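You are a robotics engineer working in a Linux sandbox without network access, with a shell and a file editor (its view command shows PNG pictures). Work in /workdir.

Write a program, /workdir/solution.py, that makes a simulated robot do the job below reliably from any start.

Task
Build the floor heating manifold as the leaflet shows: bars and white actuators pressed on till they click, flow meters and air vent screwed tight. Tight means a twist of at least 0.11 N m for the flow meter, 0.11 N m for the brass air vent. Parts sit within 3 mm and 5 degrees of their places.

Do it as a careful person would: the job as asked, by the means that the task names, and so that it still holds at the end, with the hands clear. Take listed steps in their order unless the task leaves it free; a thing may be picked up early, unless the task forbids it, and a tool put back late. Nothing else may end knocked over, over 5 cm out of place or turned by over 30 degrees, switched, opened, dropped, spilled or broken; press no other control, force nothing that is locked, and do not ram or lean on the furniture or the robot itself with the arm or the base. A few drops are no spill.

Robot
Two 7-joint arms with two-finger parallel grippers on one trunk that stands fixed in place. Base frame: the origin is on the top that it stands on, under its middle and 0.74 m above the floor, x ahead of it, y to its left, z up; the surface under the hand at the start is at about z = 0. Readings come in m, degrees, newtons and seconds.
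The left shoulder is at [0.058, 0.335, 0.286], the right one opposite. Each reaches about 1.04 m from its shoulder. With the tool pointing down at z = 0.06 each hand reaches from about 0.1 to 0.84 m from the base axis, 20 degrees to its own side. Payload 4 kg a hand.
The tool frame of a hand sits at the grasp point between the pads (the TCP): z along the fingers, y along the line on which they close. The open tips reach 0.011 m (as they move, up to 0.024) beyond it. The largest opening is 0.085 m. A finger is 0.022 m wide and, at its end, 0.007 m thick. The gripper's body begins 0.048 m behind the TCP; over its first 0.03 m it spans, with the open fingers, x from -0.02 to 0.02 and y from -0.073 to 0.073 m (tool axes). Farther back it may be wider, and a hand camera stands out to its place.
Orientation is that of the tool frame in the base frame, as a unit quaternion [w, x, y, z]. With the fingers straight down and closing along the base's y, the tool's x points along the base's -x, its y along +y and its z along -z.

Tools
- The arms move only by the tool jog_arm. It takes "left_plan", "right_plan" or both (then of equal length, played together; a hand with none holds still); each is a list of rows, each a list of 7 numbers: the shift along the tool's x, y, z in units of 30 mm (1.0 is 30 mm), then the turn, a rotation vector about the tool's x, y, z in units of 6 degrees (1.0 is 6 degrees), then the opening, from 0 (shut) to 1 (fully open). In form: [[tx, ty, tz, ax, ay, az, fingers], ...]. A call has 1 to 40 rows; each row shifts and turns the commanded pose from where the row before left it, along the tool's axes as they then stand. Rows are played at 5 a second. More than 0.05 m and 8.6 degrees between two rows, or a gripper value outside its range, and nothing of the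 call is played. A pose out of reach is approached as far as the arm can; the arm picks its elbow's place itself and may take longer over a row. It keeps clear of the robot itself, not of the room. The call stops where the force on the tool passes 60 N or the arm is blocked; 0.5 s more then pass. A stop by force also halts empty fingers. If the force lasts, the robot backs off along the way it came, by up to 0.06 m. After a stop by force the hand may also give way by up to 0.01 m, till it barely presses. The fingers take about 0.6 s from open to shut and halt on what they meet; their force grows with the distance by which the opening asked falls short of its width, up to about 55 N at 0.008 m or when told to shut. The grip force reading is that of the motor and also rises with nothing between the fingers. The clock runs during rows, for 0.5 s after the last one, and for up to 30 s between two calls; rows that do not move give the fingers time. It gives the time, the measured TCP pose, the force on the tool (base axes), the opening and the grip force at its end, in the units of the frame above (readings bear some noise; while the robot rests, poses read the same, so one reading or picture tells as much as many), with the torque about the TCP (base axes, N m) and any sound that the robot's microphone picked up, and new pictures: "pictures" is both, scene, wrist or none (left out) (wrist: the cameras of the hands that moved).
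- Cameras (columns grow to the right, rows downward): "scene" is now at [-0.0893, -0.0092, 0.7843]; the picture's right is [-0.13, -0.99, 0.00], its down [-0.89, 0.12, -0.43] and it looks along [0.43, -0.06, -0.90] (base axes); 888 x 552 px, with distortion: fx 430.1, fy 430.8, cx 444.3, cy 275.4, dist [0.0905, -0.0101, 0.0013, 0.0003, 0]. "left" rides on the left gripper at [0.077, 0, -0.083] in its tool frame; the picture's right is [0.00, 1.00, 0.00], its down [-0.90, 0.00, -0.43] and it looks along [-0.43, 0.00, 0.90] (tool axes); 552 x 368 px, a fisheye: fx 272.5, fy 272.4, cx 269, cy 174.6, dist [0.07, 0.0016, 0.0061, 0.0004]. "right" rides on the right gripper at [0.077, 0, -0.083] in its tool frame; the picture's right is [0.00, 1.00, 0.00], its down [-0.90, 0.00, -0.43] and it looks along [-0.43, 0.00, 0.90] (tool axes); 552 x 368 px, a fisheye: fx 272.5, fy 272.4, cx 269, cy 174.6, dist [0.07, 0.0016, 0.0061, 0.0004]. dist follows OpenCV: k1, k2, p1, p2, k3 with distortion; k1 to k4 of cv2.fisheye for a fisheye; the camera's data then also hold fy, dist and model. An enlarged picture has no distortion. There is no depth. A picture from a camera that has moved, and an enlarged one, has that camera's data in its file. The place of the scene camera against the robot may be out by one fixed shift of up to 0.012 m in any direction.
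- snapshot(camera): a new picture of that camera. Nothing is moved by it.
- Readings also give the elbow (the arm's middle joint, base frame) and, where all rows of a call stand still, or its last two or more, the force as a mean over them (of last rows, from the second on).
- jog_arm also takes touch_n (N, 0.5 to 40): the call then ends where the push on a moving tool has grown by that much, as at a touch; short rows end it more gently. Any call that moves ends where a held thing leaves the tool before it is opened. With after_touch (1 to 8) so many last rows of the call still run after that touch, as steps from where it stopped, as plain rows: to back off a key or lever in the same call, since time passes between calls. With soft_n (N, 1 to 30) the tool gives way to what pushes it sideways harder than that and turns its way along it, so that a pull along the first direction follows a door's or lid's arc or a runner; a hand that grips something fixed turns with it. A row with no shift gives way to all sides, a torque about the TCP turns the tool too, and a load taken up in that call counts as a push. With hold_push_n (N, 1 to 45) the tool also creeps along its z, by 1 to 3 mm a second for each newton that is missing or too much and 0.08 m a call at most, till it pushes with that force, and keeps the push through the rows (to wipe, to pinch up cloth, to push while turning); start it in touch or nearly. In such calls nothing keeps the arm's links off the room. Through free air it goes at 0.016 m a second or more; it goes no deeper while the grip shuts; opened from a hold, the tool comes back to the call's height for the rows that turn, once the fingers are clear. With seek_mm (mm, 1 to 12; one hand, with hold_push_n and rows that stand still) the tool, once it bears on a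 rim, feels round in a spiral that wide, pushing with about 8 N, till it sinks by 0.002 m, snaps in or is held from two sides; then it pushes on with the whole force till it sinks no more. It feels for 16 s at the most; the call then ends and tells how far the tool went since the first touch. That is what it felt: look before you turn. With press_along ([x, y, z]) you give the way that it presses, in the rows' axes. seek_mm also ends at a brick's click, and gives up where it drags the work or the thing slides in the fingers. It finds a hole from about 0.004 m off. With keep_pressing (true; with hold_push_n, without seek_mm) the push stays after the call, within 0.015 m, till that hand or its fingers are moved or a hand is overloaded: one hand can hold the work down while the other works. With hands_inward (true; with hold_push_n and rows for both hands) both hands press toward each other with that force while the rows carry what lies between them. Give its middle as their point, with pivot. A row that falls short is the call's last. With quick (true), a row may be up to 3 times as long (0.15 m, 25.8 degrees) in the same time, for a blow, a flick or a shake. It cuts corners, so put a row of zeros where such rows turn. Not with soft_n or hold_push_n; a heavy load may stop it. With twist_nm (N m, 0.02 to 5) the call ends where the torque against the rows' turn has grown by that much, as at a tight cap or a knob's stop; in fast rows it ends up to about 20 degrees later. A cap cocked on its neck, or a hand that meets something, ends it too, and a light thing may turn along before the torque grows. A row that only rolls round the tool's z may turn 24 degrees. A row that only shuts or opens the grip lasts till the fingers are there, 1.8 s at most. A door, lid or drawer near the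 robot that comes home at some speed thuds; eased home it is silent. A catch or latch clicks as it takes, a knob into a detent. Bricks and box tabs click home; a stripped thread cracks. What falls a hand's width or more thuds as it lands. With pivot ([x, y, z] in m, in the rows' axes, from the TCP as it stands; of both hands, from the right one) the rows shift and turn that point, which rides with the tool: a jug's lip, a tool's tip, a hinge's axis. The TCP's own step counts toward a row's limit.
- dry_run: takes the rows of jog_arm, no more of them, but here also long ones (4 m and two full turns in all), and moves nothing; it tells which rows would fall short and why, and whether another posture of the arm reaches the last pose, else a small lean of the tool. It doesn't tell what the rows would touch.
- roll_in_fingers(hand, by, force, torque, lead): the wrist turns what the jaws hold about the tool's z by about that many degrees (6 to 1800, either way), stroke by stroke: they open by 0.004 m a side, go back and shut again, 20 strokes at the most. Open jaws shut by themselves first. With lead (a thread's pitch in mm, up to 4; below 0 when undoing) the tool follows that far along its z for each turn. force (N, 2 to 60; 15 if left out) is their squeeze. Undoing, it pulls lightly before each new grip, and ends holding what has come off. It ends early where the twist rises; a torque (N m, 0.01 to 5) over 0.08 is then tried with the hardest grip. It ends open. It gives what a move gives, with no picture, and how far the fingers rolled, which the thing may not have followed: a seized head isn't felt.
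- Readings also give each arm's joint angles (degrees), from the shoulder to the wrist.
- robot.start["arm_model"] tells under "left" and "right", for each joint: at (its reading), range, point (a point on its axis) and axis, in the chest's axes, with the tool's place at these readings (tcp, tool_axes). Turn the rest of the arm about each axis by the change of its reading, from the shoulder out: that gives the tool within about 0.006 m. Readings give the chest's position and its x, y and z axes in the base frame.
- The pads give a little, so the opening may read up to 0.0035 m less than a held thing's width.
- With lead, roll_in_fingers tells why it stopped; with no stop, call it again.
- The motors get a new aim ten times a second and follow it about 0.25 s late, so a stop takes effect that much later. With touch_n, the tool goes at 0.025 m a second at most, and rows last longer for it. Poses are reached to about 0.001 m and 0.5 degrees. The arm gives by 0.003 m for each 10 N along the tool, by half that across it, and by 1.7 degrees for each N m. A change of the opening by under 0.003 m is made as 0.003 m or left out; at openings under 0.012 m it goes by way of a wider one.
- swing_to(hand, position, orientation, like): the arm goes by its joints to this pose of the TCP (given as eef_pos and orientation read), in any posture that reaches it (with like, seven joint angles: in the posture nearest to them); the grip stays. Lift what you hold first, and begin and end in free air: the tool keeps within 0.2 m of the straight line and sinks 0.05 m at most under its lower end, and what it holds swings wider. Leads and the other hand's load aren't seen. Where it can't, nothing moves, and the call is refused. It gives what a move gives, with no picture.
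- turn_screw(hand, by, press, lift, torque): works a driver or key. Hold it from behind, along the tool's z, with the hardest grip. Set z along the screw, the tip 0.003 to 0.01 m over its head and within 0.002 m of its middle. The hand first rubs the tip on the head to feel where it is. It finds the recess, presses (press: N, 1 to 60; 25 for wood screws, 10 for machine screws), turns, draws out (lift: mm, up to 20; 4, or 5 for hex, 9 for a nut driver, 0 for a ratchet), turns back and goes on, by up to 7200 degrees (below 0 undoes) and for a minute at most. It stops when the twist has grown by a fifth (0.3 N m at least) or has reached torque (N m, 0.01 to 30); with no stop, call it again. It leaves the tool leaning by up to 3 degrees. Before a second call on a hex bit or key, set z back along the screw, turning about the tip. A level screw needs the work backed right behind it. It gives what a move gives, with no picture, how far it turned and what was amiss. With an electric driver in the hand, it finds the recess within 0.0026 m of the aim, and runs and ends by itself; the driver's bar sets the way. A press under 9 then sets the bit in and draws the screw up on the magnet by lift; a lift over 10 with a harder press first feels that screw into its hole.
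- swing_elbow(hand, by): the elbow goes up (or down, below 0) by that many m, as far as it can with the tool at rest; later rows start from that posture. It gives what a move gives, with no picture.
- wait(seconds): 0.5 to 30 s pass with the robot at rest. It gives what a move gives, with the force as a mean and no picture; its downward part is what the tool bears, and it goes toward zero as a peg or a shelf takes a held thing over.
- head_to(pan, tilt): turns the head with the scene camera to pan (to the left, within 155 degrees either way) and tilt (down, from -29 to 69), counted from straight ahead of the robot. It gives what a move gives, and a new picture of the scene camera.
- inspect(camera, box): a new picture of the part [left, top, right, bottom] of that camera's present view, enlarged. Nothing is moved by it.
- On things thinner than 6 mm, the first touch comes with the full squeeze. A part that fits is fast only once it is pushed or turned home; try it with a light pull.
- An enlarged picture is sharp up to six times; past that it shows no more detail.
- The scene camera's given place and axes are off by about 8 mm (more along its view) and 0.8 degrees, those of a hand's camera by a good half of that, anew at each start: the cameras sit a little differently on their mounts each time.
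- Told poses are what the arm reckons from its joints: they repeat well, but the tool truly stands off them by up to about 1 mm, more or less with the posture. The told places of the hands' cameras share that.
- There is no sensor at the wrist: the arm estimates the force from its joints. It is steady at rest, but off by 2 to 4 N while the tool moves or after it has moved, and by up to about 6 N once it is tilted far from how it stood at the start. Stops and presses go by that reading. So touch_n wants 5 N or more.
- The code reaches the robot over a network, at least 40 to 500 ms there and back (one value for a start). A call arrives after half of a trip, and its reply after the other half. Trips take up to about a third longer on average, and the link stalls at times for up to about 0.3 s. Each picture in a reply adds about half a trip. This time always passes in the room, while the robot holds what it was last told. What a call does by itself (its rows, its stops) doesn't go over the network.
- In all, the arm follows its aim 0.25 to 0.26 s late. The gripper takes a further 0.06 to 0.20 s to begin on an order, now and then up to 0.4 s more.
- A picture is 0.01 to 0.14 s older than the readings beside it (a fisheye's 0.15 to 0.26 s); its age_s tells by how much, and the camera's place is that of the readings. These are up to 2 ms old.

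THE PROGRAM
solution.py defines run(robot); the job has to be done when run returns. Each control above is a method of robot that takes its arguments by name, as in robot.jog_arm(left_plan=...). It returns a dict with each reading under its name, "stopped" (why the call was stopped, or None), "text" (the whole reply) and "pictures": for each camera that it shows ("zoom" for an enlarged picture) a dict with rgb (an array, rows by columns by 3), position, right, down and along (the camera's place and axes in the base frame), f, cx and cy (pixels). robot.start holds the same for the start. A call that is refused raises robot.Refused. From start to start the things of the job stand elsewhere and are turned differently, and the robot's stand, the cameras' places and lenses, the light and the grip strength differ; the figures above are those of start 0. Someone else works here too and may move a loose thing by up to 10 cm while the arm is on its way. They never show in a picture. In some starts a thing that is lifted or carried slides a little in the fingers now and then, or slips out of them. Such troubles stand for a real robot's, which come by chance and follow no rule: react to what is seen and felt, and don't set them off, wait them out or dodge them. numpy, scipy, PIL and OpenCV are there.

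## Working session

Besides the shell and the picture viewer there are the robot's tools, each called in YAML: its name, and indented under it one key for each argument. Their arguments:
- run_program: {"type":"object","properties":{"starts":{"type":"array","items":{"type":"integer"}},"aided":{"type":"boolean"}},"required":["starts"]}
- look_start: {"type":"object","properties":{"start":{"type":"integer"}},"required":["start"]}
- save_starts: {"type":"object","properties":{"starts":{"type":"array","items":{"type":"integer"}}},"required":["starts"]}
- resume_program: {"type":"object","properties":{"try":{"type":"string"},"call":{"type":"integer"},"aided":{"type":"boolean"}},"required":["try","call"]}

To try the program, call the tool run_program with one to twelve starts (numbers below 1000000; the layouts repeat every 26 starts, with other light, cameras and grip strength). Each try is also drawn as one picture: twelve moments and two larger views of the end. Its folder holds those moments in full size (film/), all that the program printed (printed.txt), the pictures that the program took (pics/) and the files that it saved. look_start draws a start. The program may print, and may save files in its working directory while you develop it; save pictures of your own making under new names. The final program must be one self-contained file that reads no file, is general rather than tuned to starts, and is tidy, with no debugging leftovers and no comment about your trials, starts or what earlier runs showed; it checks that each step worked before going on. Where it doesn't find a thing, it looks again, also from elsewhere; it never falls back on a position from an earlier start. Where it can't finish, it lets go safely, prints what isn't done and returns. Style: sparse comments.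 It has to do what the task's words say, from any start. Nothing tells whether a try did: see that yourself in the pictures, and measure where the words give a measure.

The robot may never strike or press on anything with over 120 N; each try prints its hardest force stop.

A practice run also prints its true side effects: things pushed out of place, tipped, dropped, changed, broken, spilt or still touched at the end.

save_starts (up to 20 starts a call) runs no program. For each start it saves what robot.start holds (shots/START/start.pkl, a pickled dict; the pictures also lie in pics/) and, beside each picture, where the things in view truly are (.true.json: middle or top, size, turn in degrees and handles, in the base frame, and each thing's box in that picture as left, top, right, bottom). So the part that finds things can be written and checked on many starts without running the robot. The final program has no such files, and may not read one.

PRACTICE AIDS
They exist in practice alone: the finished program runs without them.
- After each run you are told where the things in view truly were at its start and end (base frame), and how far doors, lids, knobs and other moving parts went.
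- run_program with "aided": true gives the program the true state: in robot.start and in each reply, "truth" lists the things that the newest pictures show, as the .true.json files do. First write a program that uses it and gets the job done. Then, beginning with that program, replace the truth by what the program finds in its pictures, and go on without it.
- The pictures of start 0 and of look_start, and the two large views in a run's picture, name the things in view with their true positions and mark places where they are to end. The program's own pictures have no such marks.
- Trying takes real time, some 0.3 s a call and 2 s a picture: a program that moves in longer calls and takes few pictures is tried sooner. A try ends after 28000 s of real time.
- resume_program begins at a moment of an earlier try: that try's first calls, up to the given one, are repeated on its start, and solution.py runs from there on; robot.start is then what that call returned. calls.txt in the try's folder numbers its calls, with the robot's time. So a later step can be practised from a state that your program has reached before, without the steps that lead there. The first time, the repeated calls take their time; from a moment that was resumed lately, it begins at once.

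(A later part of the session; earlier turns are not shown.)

```bash
cd /workdir; cat dev/p5_plan.py
```

```text
# ---------------------------------------------------------------- planning

TABLE = [Box(NONE, (-1500, 1500), (-1500, 1500), (-100, 0))], np.eye(4)
CLUTTER = TABLE[0], pose(0.045 * EZ)
LEAFLET_HULL = [Box(NONE, (-6, 30), (-216, 216), (0, 303), LEAN), Box(NONE, (60, 200), (-216, 216), (0, 110)),
                Box(NONE, (115, 175), (-216, 216), (0, 240))]
LINK, SHARE, GIRTH = np.array([(1, u, 60 + 10 * (u > 0.9)) for u in np.linspace(0.15, 1, 9)]
                              + [(2, u, 52 + 6 * (u > 0.9)) for u in np.linspace(0.15, 1, 8)]
                              + [(3, u, 44) for u in (0.35, 0.7, 1)]).T
LINK = LINK.astype(int)
TRANSIT, TIGHT, LOWEST_ELBOW = 15 * MM, 1.5 * MM, 0.45


def carried(poses, points):
    return points @ poses[:, :3, :3].transpose(0, 2, 1) + poses[:, None, :3, 3]


def clearance(points, radii, bodies, cap=0.03):
    """For each set of spheres, its least distance from the bodies, up to cap."""
    flat, radii = points.reshape(-1, 3), np.broadcast_to(radii, points.shape[:2]).ravel()
    least, slack = np.full(len(flat), cap), cap + radii.max(initial=0)
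    for solids, T in bodies:
        centres, sizes = apply(T, [s.T[:3, 3] for s in solids]), np.array([[s.size] for s in solids]) + slack
        near = np.arange(len(flat))
        for k, (lo, hi) in enumerate(zip((centres - sizes).min(0), (centres + sizes).max(0))):
            near = near[(flat[near, k] > lo) & (flat[near, k] < hi)]
        X = flat[near]
        for solid, centre, size in zip(solids, centres, sizes) if len(near) else ():
            close = ((X - centre) ** 2 @ np.ones(3)) < size ** 2
            if close.any():
                k = near[close]
                least[k] = np.minimum(least[k], solid.distance(apply(inverse(T @ solid.T), X[close])) - radii[k])
    return least.reshape(points.shape[:2]).min(1, initial=cap)


def from_segment(points, a, b):
    d = (b - a)[:, None]
    u = np.clip(((points - a[:, None]) * d).sum(2) / (d * d).sum(2), 0, 1)
    return np.linalg.norm(points - a[:, None] - u[..., None] * d, axis=2)


@functools.lru_cache(None)
def hand_points(width_mm):
    solids = hand_solids(width_mm)
    bulk, fingers = skin(solids[:6], 19 * MM), skin(solids[6:], 11.5 * MM)
    return np.vstack([bulk, fingers]), np.repeat([4 * MM, 0], [len(bulk), len(fingers)])


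def hand_body(T, width):
    return hand_solids(round(width / MM)), T


def foot_body(arm):
    return [Round(ROBOT, 46.5, (0, 170), arm.shoulder * [1, 1, 0] / MM)], np.eye(4)


def arm_body(arm, q):
    J = arm.joints(np.array([q]))[0][0]
    return [*foot_body(arm)[0], *map(limb, [J[0] + 0.2 * EZ, *J[1:]], J[1:], (52, 62, 54, 45))], np.eye(4)


def hand_gap(poses, width, bodies, cap=0.03):
    points, radii = hand_points(round(width / MM))
    return clearance(carried(np.array(poses).reshape(-1, 4, 4), points), radii, bodies, cap)


def shifted(poses, by):
    poses = np.array(poses)
    poses[..., :3, 3] += by
    return poses


class Mover:
    """Finds postures and routes for one arm among obstacles; load holds points of the carried thing in the tool's frame."""

    def __init__(self, arm, bodies, width, load=np.zeros((0, 3))):
        self.arm, self.bodies, self.width, self.load = arm, list(bodies), width, load

    def tool_gap(self, poses):
        """The gap round the hand and its load on a journey, which keeps above whatever may lie on the table."""
        bodies = [*self.bodies, CLUTTER]
        gaps = hand_gap(poses, self.width, bodies)
        return np.minimum(gaps, clearance(carried(poses, self.load), 0, bodies)) if len(self.load) else gaps

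    def arm_gap(self, Q):
        J, T = self.arm.joints(Q)
        spheres = J[:, LINK] + SHARE[:, None] * (J[:, LINK + 1] - J[:, LINK])
        tool = carried(T, np.vstack([hand_points(round(self.width / MM))[0][::7], self.load[::5]]))
        own = [from_segment(tool, J[:, 0], J[:, 1]) - 0.055, from_segment(tool, J[:, 1], J[:, 2]) - 0.065,
               from_segment(spheres[:, LINK > 1], J[:, 0], J[:, 1]) - 0.115, J[:, 2, 2:] - LOWEST_ELBOW]
        return np.minimum(clearance(spheres, GIRTH * MM, [*self.bodies, CLUTTER]), np.hstack(own).min(1))

    def gap(self, Q):
        return np.minimum(self.arm_gap(Q), self.tool_gap(self.arm.chain(Q)[2]))

    def follow(self, Q, poses):
        """Where the arm ends when the tool is led through these poses, and whether it gets there freely."""
        Q, fine = Q.copy(), np.ones(len(Q), bool)
        for goals in poses:
            if fine.any():
                Q[fine], reached = self.arm.track(Q[fine], goals[fine])
                reached &= (self.arm.room(Q[fine], [2, 2, 2, 2, 7, 2, 7]) > 0.5) & (Q[fine, 3] > 22)
                fine[fine] = reached & (self.arm_gap(Q[fine]) > 8 * MM)
        return Q, fine

    def ways_in(self, goals, costs, vias=None, roll=0, most=60):
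        """Postures from which the tool can go to a goal by way of goal + each of its vias, and roll there:
        the goal's index, the posture at the first via and its cost."""
        goals, costs = np.array(goals).reshape(-1, 4, 4), np.array(costs, float)
        stations = np.zeros((1, len(goals), 3))
        if vias is not None:
            corners = np.concatenate([np.broadcast_to(vias, (len(goals), *np.shape(vias)[-2:])).transpose(1, 0, 2), stations])
            stations = np.array([a + u * (b - a) for a, b in zip(corners, corners[1:]) for u in (0, 0.4, 0.75)] + [corners[-1]])
        path = np.array([shifted(goals, station) for station in stations])
        fine = self.tool_gap(path[0]) > TRANSIT
        for poses in path[:0:-1]:
            fine[fine] = hand_gap(poses[fine], self.width, [*self.bodies, TABLE]) > TIGHT
        found = [np.zeros(0, int)], [np.zeros((0, 7))], [np.zeros(0)]
        order = np.flatnonzero(fine)[np.argsort(costs[fine])]
        for batch in np.split(order, range(most, len(order), most)) if len(order) else ():
            index, Q, cost = self.arm.postures(goals[batch])
            index = batch[index]
            start, fine = self.follow(Q, path[::-2, index])
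            fine &= self.follow(Q, [goals[index] @ turned(EZ, a) for a in range(30, roll + 1, 30)])[1]
            if fine.any():
                fine[fine] = self.arm_gap(start[fine]) > TRANSIT
            for pile, part in zip(found, (index, start, costs[index] + cost + (np.abs(start - Q).max(1, initial=0) / 50) ** 2)):
                pile.append(part[fine])
            if len(set(np.concatenate(found[0]))) > most / 4:
                break
        return tuple(np.concatenate(pile) for pile in found)

    def clear(self, a, b, least):
        J = self.arm.joints(np.linspace(a, b, 7))[1]
        path = carried(J, np.array([[0.1, 0, -0.1], [0, 0, 0.02], [0, 0, -0.3], *self.load[::40]]))
        n = int(np.linalg.norm(np.diff(path, axis=0), axis=2).sum(0).max() / 0.015) + int(np.abs(b - a).max() / 10) + 2
        Q = np.linspace(a, b, n)
        return self.gap(Q[::4]).min() > least and self.gap(Q).min() > least

    def margin(self, a, b):
        """The gap to keep between two postures; one that is already close to something may keep that distance."""
        return min(0.8 * TRANSIT, self.gap(np.array([a, b])).min() - 1.5 * MM)

    def level(self, a, b, height, straight):
        """Waypoints from a to b that keep the hand and its load no higher than these ends, or that height, call for."""
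        Q = np.linspace(a, b, int(np.abs(b - a).max() / 28) + 2)
        T = self.arm.chain(Q)[2]
        if straight:
            T[:, :3, 3] = np.linspace(T[0, :3, 3], T[-1, :3, 3], len(T))
        low = carried(T, np.vstack([hand_points(round(self.width / MM))[0], self.load]))[..., 2].min(1)
        lift = np.maximum(np.linspace(low[0], low[-1], len(T)), height) - low
        Q, reached = self.arm.track(Q, shifted(T, lift[:, None] * EZ), 12)
        reached[[0, -1]] &= lift[[0, -1]] > 5 * MM
        return [*Q[reached & (self.arm.room(Q) > 2.5)], b]

    def route(self, a, b, height):
        """Free joint-space waypoints from a to b at that height, or None."""
        least = self.margin(a, b)
        for path in (self.level(a, b, height, straight) for straight in (True, False)) if height or len(self.load) else [[b]]:
            if all(self.clear(p, q, least) for p, q in zip([a, *path], path)):
                return path
        return None

    def detour(self, a, b):
        """Waypoints from a to b by two random trees of paths that grow till they meet, or None."""
        least, trees = self.margin(a, b), ([[a]], [[b]])
        lo, hi = np.maximum(np.minimum(a, b) - 50, self.arm.lo + 5), np.minimum(np.maximum(a, b) + 50, self.arm.hi - 5)

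        def nearest(tree, q):
            return min(tree, key=lambda path: np.abs(path[-1] - q) @ [4, 4, 3, 3, 2, 2, 1])

        for k, aim in enumerate(RANDOM.uniform(lo, hi, (400, 7))):
            path = nearest(trees[k % 2], aim)
            q = path[-1] + (aim - path[-1]) * min(1, 35 / np.abs(aim - path[-1]).max())
            if self.clear(path[-1], q, least):
                trees[k % 2].append([*path, q])
                rest = nearest(trees[1 - k % 2], q)
                if self.clear(q, rest[-1], least):
                    return [*path, q, *rest[::-1]][::-1 if k % 2 else 1][1:]
        return None

    def first_route(self, q, ways, chance=0, detours=2):
        """The goal's index and the waypoints for the best of the ranked ways in that a route leads to, or None.
        A load is carried as low as it can be."""
        tries = itertools.product(ways[:8] + ways[8::max(1, len(ways) // 8)], (0, 0.07, 0.1, 0.145, 0.21, 0.32))
        dread = 20 if len(self.load) else 0.1
        for (_, index, goal), height in sorted(tries, key=lambda pair: pair[0][0] + dread * pair[1] + chance * RANDOM.random()):
            if route := self.route(q, goal, height):
                return index, route
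        for _, index, goal in ways[:detours]:
            if route := self.detour(q, goal):
                return index, route
        return None


def fitting_grasps(kind, spins):
    """Tool poses in the part's frame from which it can be pressed or screwed on, with their costs."""
    if kind.spins:
        reach = tips(kind.top_width)
        return [(pose(EZ * (z * MM + reach), frame(-EZ, y)), (z - 28) / 3) for z in (28, 31, 34) for y in spins]
    return [(pose([x * MM, 0, 8 * MM], frame(-EZ, y)), abs(x + 4) / 25)
            for x in (-4, -16, 12, -24, 20, -32, 28) for y in (EY, -EY)]


def round_ways(T, reach, cheap):
    """Directions across the axis of a round part at T, within reach (degrees) of the steepest if it lies flat, with costs."""
    down, flat = -unit(T[2, :3] * [1, 1, 0] + 1e-6 * EX), np.linalg.norm(T[2, :2])
    return [(turn(EZ, roll) @ down, (flat * roll / cheap) ** 2) for roll in range(-180, 180, 12) if flat * abs(roll) <= reach]


def side_grasps(kind, T, spots):
    """Tool poses in the frame of a part that lies at T, across its long axis at these spots, with their costs."""
    if kind.spins:
        axis, depths, ways = EZ, ((13, 0), (10, 0.1), (7.5, 0.4), (5, 1.5)), round_ways(T, 37, 20)
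    else:
        axis, depths, ways = EX, ((11, 0), (8, 0.5), (5, 1.5)), [(way, 0) for way in (EY, -EY, EZ, -EZ) if T[2, :3] @ way < -0.5]
    grasps = []
    for (way, a), pitch, flip, (b, spot), (depth, c) in itertools.product(ways, range(-45, 46, 15), (1, -1), enumerate(spots), depths):
        z = way * np.cos(np.radians(pitch)) + axis * np.sin(np.radians(pitch))
        G = pose(axis * spot * MM + (depth * MM - tips(kind.width)) * z, frame(z, flip * np.cross(way, axis)))
        end_on = max(0, abs(G[2, :3] @ [-0.6, 0, 0.8]) - 0.7) / 0.2
        grasps.append((G, a + 0.4 * b + c + (pitch / 28) ** 2 + kind.spins * (0.4 * (G[2, 0] > 0) + end_on ** 2)))
    return grasps


def nips(kind, T):
    """Tool poses at all headings in the frame of a round part that lies at T, with their costs, grouped by the width between
    the fingers. A part that lies slantwise between them may turn as they shut."""
    middle, level, found = apply(T, kind.middle), T[:3, 2] * [1, 1, 0], {}
    points = apply(T, skin(kind.solids, 2 * MM)) - middle
    for heading, pitch, aside in itertools.product(range(0, 360, 10), (0, -6, 6, -13, 13, -22, 22, -33, 33, -45, 45), range(-9, 10, 3)):
        R = frame(-EZ, turn(EZ, heading) @ (level + 0.02 * EY)) @ turn(EY, pitch)
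        across = points[np.abs(points @ R[:, 0] - aside * MM) < 11 * MM] @ R[:, 1]
        width, slant = np.ptp(across) // (3 * MM) * 3 * MM, level @ level * np.sin(np.radians(2 * heading)) ** 2
        for depth, cost in ((11, 0), (7.5, 0.3), (4.5, 1)):
            G = pose(middle + R @ [aside * MM, (across.min() + across.max()) / 2, depth * MM - tips(width)], R)
            found.setdefault(width, []).append((inverse(T) @ G, cost + 3 * slant + (pitch / 30) ** 2 + abs(aside) / 6))
    return [(grasps, width) for width, grasps in found.items()]


def roomy_grasps(kind, T, grasps, width, bodies):
    """Those grasps of the part at T that leave the fingers room: tool pose, width, opening and cost."""
    poses, costs, best = T @ np.array([G for G, _ in grasps]), np.array([cost for _, cost in grasps]), {}
    keep = (poses[:, 2, 2] < -0.55) & (hand_gap(poses, width, [TABLE]) > 2.2 * MM)
    keep[keep] = clearance(carried(poses[keep], hand_points(round(width / MM))[0][::11]), 0, bodies, TIGHT) >= TIGHT
    if not kind.spins:
        keep &= hand_gap(poses, width + 4 * MM, [(kind.solids, T)]) > 1.2 * MM
    poses, costs = poses[keep], costs[keep]
    shut = hand_gap(poses, width, bodies, 7 * MM)
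    poses, costs, shut = (values[shut > TIGHT] for values in (poses, costs, shut))
    for play, extra in ((20, 0), (12, 0.3), (7, 1.2)):
        opening = width + play * MM
        gaps = np.minimum(hand_gap(poses, opening, bodies, 7 * MM), shut)
        for G, gap_, cost in zip(poses, gaps, costs + extra + 5 * (1 - gaps / (7 * MM)) ** 2):
            key = tuple(np.round(G[:3, :3], 2).ravel()), 0 if kind.spins else round((inverse(T) @ G)[0, 3], 2)
            if gap_ > TIGHT and cost < best.get(key, [np.inf])[-1]:
                best[key] = G, width, opening, cost
    return sorted(best.values(), key=lambda choice: choice[-1])


def handy_grasps(kind, T, bodies):
    """Grasps from which the part can be fitted, at once or after a handover."""
    if T[2, 2] > 0.75:
        grasps = fitting_grasps(kind, [turn(EZ, a) @ EY for a in range(0, 360, 30)])
        return roomy_grasps(kind, T, grasps, kind.top_width, bodies)
    found = []
    for G, width, opening, cost in roomy_grasps(kind, T, side_grasps(kind, T, (12, 8) if kind.spins else (-25, 25)), kind.width, bodies)[:36]:
        found += [(G, width, opening, cost + extra) for _, extra in takings(kind, inverse(G) @ T)[:1]]
    return found


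def spare_grasps(kind, T, bodies):
    """Grasps that only serve to lay the part in a better place."""
    if kind.spins:
        ways = [*nips(kind, T), (side_grasps(kind, T, (24, 12)), kind.width), (side_grasps(kind, T, [38]), kind.top_width)]
    else:
        ways = [(side_grasps(kind, T, (-25, 25, -70, 75)), kind.width)]
    found = [(*choice, cost + 5) for grasps, width in ways for *choice, cost in roomy_grasps(kind, T, grasps, width, bodies)]
    return sorted(found, key=lambda choice: choice[-1])[:150]


def slides(kind, T, bodies):
    """The best few shifts that bring the part at T freely to a roomier place, with their costs; lengthwise is best."""
    axis, lengths, found = T[:3, 2 * kind.spins], np.arange(0, 0.3, 0.015), []
    for way in (turn(EZ, yaw) @ EX for yaw in range(0, 360, 10)):
        shifts = lengths[:, None] * way
        gaps = clearance(apply(T, kind.skin) + 4 * MM * EZ + shifts[:, None], 0, bodies)
        middles = apply(T, kind.middle) + shifts
        costs = lengths / 0.1 - clearance(middles[:, None], kind.width / 2, bodies, 0.05) / 0.01
        costs += (np.cross(axis, way)[2] / 0.4) ** 2 + (((middles[:, :2] - [0.28, 0]) / [0.15, 0.45]) ** 2).sum(1)
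        costs[(np.minimum.accumulate(gaps) < min(gaps[0], 0) - 2 * MM) | (lengths < 0.04)] = np.inf
        found.append((shifts[costs.argmin()], costs.min()))
    return sorted((item for item in found if item[1] < np.inf), key=lambda item: item[1])[:6]


def pushes(kind, T, bodies):
    """Ways to make these slides with shut fingers: the tool's pose behind the part, its shift from there, and the cost."""
    points, middle, found = apply(T, kind.skin), apply(T, kind.middle), []
    for (shift, cost), (R, lean, _) in itertools.product(slides(kind, T, bodies), tool_leans()):
        way = unit(shift)
        G = pose(middle + way * (((points - middle) @ way).min() - 0.025) - tips(0) * R[:, 2], R)
        G = shifted(G, (points[:, 2].min() - apply(G, hand_points(0)[0])[:, 2].min()) * EZ)
        found += [(shifted(G, z * MM * EZ), shift + 0.02 * way, cost + (lean / 30) ** 2 + z / 10) for z in (4, 15)]
    starts = np.array([G for G, _, _ in found]).reshape(-1, 4, 4)
    gaps = np.minimum(*(hand_gap(shifted(starts, -back * starts[:, :3, 2]), 0, [(kind.solids, T)]) for back in (0, 0.03)))
    return list(itertools.compress(found, gaps > 4 * MM))


def takings(kind, held):
    """Fitting grasps (in the giver's tool frame) that the other hand can take of a part held at that pose, with costs."""
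    across = held[1, :3]
    found = []
    for G, cost in fitting_grasps(kind, [across, -across]):
        B = held @ G
        coming = shifted([B] * 4, -B[:3, 2] * np.array([[0], [0.012], [0.03], [0.06]]))
        leaving = shifted([B] * 4, EZ * np.array([[0], [0.012], [0.03], [0.06]]))
        giver = hand_body(np.eye(4), kind.width)
        room = min(hand_gap(coming, kind.top_width + 16 * MM, [giver]).min(), hand_gap(B, kind.top_width, [giver])[0],
                   hand_gap(leaving, kind.top_width, [hand_body(np.eye(4), kind.width + 14 * MM)]).min())
        if room > 2.5 * MM:
            found.append((B, cost + 3 * (1 - min(room / (8 * MM if kind.spins else 16 * MM), 1)) ** 2))
    return sorted(found, key=lambda item: item[1])


def layings(kind, held, width):
    """Tool poses that lay the held part on the table at the origin, as near to a resting pose as they can, with costs."""
    found = []
    for tilt in range(-45, 46, 3):
        G = pose(R=frame(-EZ, EY)) @ turned(EY, tilt)
        up = (G @ held)[2, :3]
        off = min(abs(angle(up, EZ) - angle(rest[2, :3], EZ)) if kind.spins else angle(up, rest[2, :3]) for rest in kind.rests)
        part, fingers = apply(G @ held, kind.skin)[:, 2].min(), apply(G, hand_points(round(width / MM))[0])[:, 2].min() - 3 * MM
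        place = -apply(G @ held, kind.middle) * [1, 1, 0] - min(part, fingers) * EZ
        found.append((shifted(G, place), off / 6 + (tilt / 35) ** 2 + max(0, part - fingers) / (3 * MM)))
    return sorted(found, key=lambda item: item[1])[:8:3]


def meetings(B, towards, places):
    """Poses of the giver's tool for a handover to a tool at B (in its frame), with costs; towards is the taker's side."""
    own = pose(R=frame(EZ + B[:3, 2], EZ - B[:3, 2]))
    found = []
    for (place, cost), heading, lean in itertools.product(places, (0, -25, 25), (0, -15, 15)):
        R = turn(EZ, heading) @ turn(EX, lean) @ frame(-EZ, towards * EY)
        found.append((pose(place, R) @ inverse(own), cost + (heading / 50) ** 2 + (lean / 30) ** 2))
    return found


def tool_leans():
    """Attitudes of the tool that point down, more or less, with their leans and headings (degrees)."""
    leans = [(0, 0), *itertools.product((20, 38), range(0, 360, 60))]
    return [(turn(turn(EZ, side) @ EY, lean) @ turn(EZ, heading) @ frame(-EZ, -EY), lean, heading)
            for lean, side in leans for heading in range(0, 360, 45)]


def viewpoints(target, mount, distance):
    """Tool poses that aim the hand's camera at the target, with the lean of its view and its heading (degrees)."""
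    return [(pose(target - distance * R[:, 2] - R @ turn(EY, 12) @ mount, R @ turn(EY, 12)), lean, heading)
            for R, lean, heading in tool_leans()]
```

```bash
cd /workdir; cat dev/p3_shapes.py
```

```text
# ---------------------------------------------------------------- shapes (sizes in mm)

RED, BLUE, BRASS, WOOD, WHITE, DARK, NONE, STEEL, GREY, GLASS, HOLE, ROBOT = range(12)
SHADE = 16  # added to a colour for a face that differs from its neighbour by its light alone
AXES = {'x': frame(EX, EY), 'y': frame(EY, EZ), 'z': np.eye(3)}


class Box:
    def __init__(self, colour, x, y, z, within=np.eye(4)):
        lo, hi = np.sort(np.array([x, y, z], float) * MM).T
        self.colour, self.T, self.half = colour, within @ pose((lo + hi) / 2), (hi - lo) / 2
        self.size = np.linalg.norm(self.half)

    def hit(self, o, d):
        d = np.where(np.abs(d) < 1e-12, 1e-12, d)
        a, b = (-self.half - o) / d, (self.half - o) / d
        near, far = np.minimum(a, b).max(1), np.maximum(a, b).min(1)
        return np.where((near < far) & (near > 0), near, np.inf)

    def distance(self, X):
        out = np.abs(X) - self.half
        return np.linalg.norm(np.maximum(out, 0), axis=1) + np.minimum(out.max(1), 0)

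    def skin(self, step):
        grid = np.meshgrid(*(np.linspace(-1, 1, int(np.ceil(2 * h / step)) + 1) for h in self.half))
        P = np.stack(grid, -1).reshape(-1, 3)
        return P[np.abs(P).max(1) == 1] * self.half

    def edges(self, eye, step):
        points, tangents = [], []
        for k in range(3):
            n = int(round(2 * self.half[k] / step + 0.2))
            for a, b in itertools.product((-1, 1), repeat=2):
                P = np.empty((n, 3))
                P[:, k], P[:, k - 1], P[:, k - 2] = (2 * np.arange(n) + 1) / max(n, 1) - 1, a, b
                points.append(P * self.half)
                tangents.append(np.tile(np.eye(3)[k], (n, 1)))
        return np.vstack(points), np.vstack(tangents)


class Round:
    """A cylinder, or a cone if it is given two radii."""

    def __init__(self, colour, radius, span, at=(0, 0, 0), axis='z', within=np.eye(4)):
        self.colour = colour
        self.T = within @ pose(np.array(at) * MM, AXES[axis]) @ pose(EZ * np.mean(span) * MM)
        self.ends = np.broadcast_to(radius, 2) * MM
        self.radius, self.half = self.ends.mean(), (span[1] - span[0]) * MM / 2
        self.slope = (self.ends[1] - self.radius) / self.half
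        self.size = np.hypot(self.ends.max(), self.half)

    def hit(self, o, d):
        k = self.slope
        r = self.radius + k * o[2]
        a = d[:, 0] ** 2 + d[:, 1] ** 2 - (k * d[:, 2]) ** 2
        b = o[0] * d[:, 0] + o[1] * d[:, 1] - k * r * d[:, 2]
        disc = b * b - a * (o[0] ** 2 + o[1] ** 2 - r * r)
        t = (-b - np.sqrt(np.maximum(disc, 0))) / np.where(np.abs(a) < 1e-12, 1e-12, a)
        best = np.where((disc > 0) & (t > 0) & (np.abs(o[2] + t * d[:, 2]) <= self.half), t, np.inf)
        for z, r in zip((-self.half, self.half), self.ends):
            t = (z - o[2]) / np.where(np.abs(d[:, 2]) < 1e-12, 1e-12, d[:, 2])
            inside = (o[0] + t * d[:, 0]) ** 2 + (o[1] + t * d[:, 1]) ** 2 < r * r
            best = np.where(inside & (t > 0), np.minimum(t, best), best)
        return best

    def distance(self, X):
        side, end = np.hypot(X[:, 0], X[:, 1]) - self.ends.max(), np.abs(X[:, 2]) - self.half
        return np.hypot(np.maximum(side, 0), np.maximum(end, 0)) + np.minimum(np.maximum(side, end), 0)

    def ring(self, z, step):
        r = self.radius + self.slope * z
        a = np.linspace(0, 2 * np.pi, max(8, int(2 * np.pi * r / step)), endpoint=False)
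        return np.column_stack([r * np.cos(a), r * np.sin(a), np.full(len(a), z)])

    def skin(self, step):
        return np.vstack([self.ring(z, step) for z in np.linspace(-self.half, self.half, int(2 * self.half / step) + 2)])

    def edges(self, eye, step):
        points = [self.ring(z, step) for z in (-self.half, self.half)]
        tangents = [unit(np.cross(EZ, P)) for P in points]
        c = (self.radius + self.slope * eye[2]) / max(np.hypot(eye[0], eye[1]), 1e-9)
        n = max(1, int(round(2 * self.half / step)))
        z = ((2 * np.arange(n)[:, None] + 1) / n - 1) * self.half
        for a in np.arctan2(eye[1], eye[0]) + np.array([-1, 1]) * np.arccos(np.clip(c, -1, 1)):
            out = np.array([np.cos(a), np.sin(a), 0])
            points.append(self.radius * out + z * (self.slope * out + EZ))
            tangents.append(np.tile(unit(self.slope * out + EZ), (n, 1)))
        return np.vstack(points), np.vstack(tangents)


def disc(colour, radius, z):
    return Round(colour, radius, (z - 0.025, z + 0.025))


def skin(solids, step):
    return np.vstack([apply(solid.T, solid.skin(step)) for solid in solids])


def moved(solids, T):
    copies = [copy.copy(solid) for solid in solids]
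    for solid in copies:
        solid.T = T @ solid.T
    return copies


def cast(bodies, eye, rays):
    """Distance and colour of what each ray meets first; bodies are pairs of solids and a pose."""
    depth, colour = np.full(len(rays), np.inf), np.full(len(rays), NONE)
    for solids, T in bodies:
        for solid in solids:
            S = T @ solid.T
            to = S[:3, 3] - eye
            near = np.flatnonzero(to @ to - np.maximum(rays @ to, 0) ** 2 < solid.size ** 2)
            if len(near):
                t = solid.hit(-to @ S[:3, :3], rays[near] @ S[:3, :3])
                first = t < depth[near]
                depth[near[first]], colour[near[first]] = t[first], solid.colour
    return depth, colour


def outline(solids, T, eye, step, others=()):
    """Visible points where the colour changes: their places, the directions across, and the colours on both sides."""
    points, tangents = [], []
    for solid in solids:
        S = T @ solid.T
        P, D = solid.edges(apply(inverse(S), eye), step)
        points.append(apply(S, P))
        tangents.append(D @ S[:3, :3].T)
    P = np.vstack(points)
    across = unit(np.cross(P - eye, np.vstack(tangents)))
    rays = unit(P + np.array([0, 0.25, -0.25])[:, None, None] * MM * across - eye).reshape(-1, 3)
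    depth, colour = (a.reshape(3, -1) for a in cast([(solids, T)], eye, rays))
    reach = np.linalg.norm(P - eye, axis=1)
    keep = (depth[0] > reach - 1.2 * MM) & (colour[1] != colour[2]) & (P[:, 2] > 1.5 * MM)
    if others:
        rays = unit(P + np.array([1.5, -1.5])[:, None, None] * MM * across - eye).reshape(-1, 3)
        keep &= cast(others, eye, rays)[0].reshape(2, -1).min(0) > reach
    return P[keep], across[keep], colour[1:, keep]


class Kind:
    """A sort of thing: its solids, the ways it can rest on a flat top, and where its telling colours sit."""

    def __init__(self, name, solids, rests, spots, area, step, widths=(0, 0), spins=False):
        self.name, self.solids, self.area, self.spins = name, solids, area, spins
        self.step, self.width, self.top_width = np.array([step, *widths]) * MM
        self.skin = skin(solids, max(self.step, 6 * MM))
        self.middle = (self.skin.min(0) + self.skin.max(0)) / 2
        self.size = np.linalg.norm(self.skin - self.middle, axis=1).max()
        self.spots = [(colour, np.array(at) * MM) for colour, at in spots]
        self.rests = [pose(-EZ * apply(T, skin(solids, 4 * MM))[:, 2].min()) @ T for T in rests]


def board_solids():
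    solids = [Box(WOOD, (-95, 95), (-150, 150), (0, 12))]
    for y in (-79, 79):
        solids.append(Box(STEEL, (-88, 88), (y - 7, y + 7), (12, 15)))
    for x, colour in ((47, RED), (-47, BLUE)):
        for y in (-50, 0, 50):
            solids += [Round(BRASS, 14, (12, 30), (x, y, 0)), Round(HOLE, 11.25, (30, 30.05), (x, y, 0))]
        for y in ((-86.3, -71.7), (71.7, 86.3)):
            solids += [Box(colour, (x - 20.3, x + 20.3), y, (15, 33)), Box(colour, (x - 20.3, x - 16), y, (33, 54)),
                       Box(colour, (x + 16, x + 20.3), y, (33, 54))]
    return solids


def bar_kind(name, colour, tops):
    span = (-89, 119)
    solids = [Box(STEEL, span, (-15, 15), (-12, 12)), Box(STEEL, span, (-12, 12), (-15, 15)), *tops,
              *(Round(STEEL, 3, span, (0, y, z), 'x') for y in (-12, 12) for z in (-12, 12)),
              *(Round(BRASS, 10.5, (-29, -15), (x, 0, 0)) for x in (-50, 0, 50)),
              Round(BRASS, 12, (-129, -89), axis='x'), Round(colour, 5.3, (-20, 20), (-109, 0, 26), 'y')]
    rests = [turned(EX, 80), turned(EX, -80), np.eye(4)]
    return Kind(name, solids, rests, [(colour, (-109, 0, 26))], 350, 5, (30, 30))


def small_kind(name, solids, tilts, spot, area, widths):
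    return Kind(name, solids, [turned(EY, tilt) for tilt in tilts], [spot], area, 2.5, widths, spins=True)


LEAN = turned(EY, 28)
BOARD = Kind('board', board_solids(), [np.eye(4)], [(BLUE, (-47, y, 38)) for y in (-79, 79)], 800, 6)
LEAFLET = Kind('leaflet', [Box(WHITE, (0, 2), (-210, 210), (3, 300), LEAN), Box(WOOD, (-0.2, 0), (-195, -56), (22, 112), LEAN)],
               [np.eye(4)], [(WOOD, apply(LEAN, [0, -125, 67]))], 7000, 10)
RED_BAR = bar_kind('red bar', RED, [Round(BRASS, 7.6 if x < 100 else 8, (15, 22.4), (x, 0, 0)) for x in (-50, 0, 50, 102)])
BLUE_BAR = bar_kind('blue bar', BLUE, [Round(GREY, 12, (15, 23), (x, 0, 0)) for x in (-50, 0, 50)])
METER = small_kind('flow meter', [disc(HOLE, 8.2, 0.35), Round(BRASS, 11.85, (0.4, 10)), Round(RED, 12.25, (10, 23.7)),
                                  Round(GLASS, 7.95, (23.7, 56.5)), Round(GLASS, (7.95, 6.5), (56.5, 57.9))],
                   (97.5, 0), (RED, (0, 0, 17)), 350, (25, 16))
VENT = small_kind('air vent', [disc(BRASS, 8.2, 0.3), disc(BRASS + SHADE, 11.35, 0.37), Round(BRASS, 11.35, (0.4, 10.1)),
                               Round(BRASS + SHADE, (11.35, 14.4), (10.1, 14)), Round(BRASS, 14.4, (14, 40.9)),
                               Round(BRASS + SHADE, 15.25, (40.9, 45.8)), disc(BRASS, 15.25, 45.82), Round(DARK, 4.85, (45.8, 54.7))],
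                  (88, 0), (BRASS, (0, 0, 25)), 1100, (28.8, 30.8))
ACTUATOR = small_kind('actuator', [disc(DARK, 12.3, 0.3), disc(DARK + SHADE, 18, 0.37), Round(DARK, 18, (0.4, 12.6)),
                                   Round(GREY, (18, 20), (12.6, 14.6)), Round(WHITE, 20, (14.6, 44.1)),
                                   Round(WHITE + SHADE, (20, 16.1), (44.1, 48.1)), Round(BLUE, 10, (48.1, 52)), disc(BLUE + SHADE, 10, 52.02)],
                      (90, 0, 146), (WHITE, (0, 0, 30)), 1200, (40, 40))
PARTS = (RED_BAR, BLUE_BAR, METER, VENT, ACTUATOR)


def tips(width):
    """How far the finger tips reach beyond the TCP at this opening."""
    return np.sqrt(0.05715 ** 2 - (width / 2 - 0.0049) ** 2) - 0.03205


@functools.lru_cache(None)
def hand_solids(width_mm):
    w, tip = width_mm / 2, tips(width_mm * MM) / MM
    solids = [Box(ROBOT, (-20, 20), (-30, 30), (-70, -48)), Box(ROBOT, (-21, 21), (-70, 70), (-98, -70)),
              Round(ROBOT, 38, (-190, -98)), Box(ROBOT, (62, 101), (-15, 15), (-116, -79)),
              Box(ROBOT, (35, 83), (-47, 47), (-163, -137)), Box(ROBOT, (-56, -30), (-22, 22), (-121, -79))]
    for s in (-1, 1):
        solids += [Box(ROBOT, (-11, 11), (s * w, s * (w + 7)), (tip - 38, tip)),
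                   Box(ROBOT, (-8, 8), (s * (w + 7), s * (w + 14)), (tip - 40, tip - 5)),
                   Box(ROBOT, (-19, 19), (s * w, s * (w + 14)), (-52, tip - 39)),
                   Box(ROBOT, (-14, 14), (s * (w + 14), s * (w + 36)), (tip - 60, tip - 41)),
                   Box(ROBOT, (-14, 14), (s * min(w + 25, 50), s * max(w + 36, 68)), (-72, tip - 58))]
    return solids


def limb(a, b, radius):
    return Round(ROBOT, radius, (-0.7 * radius, np.linalg.norm(b - a) / MM + 0.7 * radius), within=pose(a, frame(b - a, [0.3, 1, 0.1])))


def mast_solids(pan):
    spin = turned(EZ, pan)
    return [Round(ROBOT, 48, (0, 90)), Box(ROBOT, (-100, 80), (-32, 32), (85, 115), spin),
            limb(*apply(spin, [[0, 0, 0.11], [-0.11, 0, 0.55]]), 26)]
```

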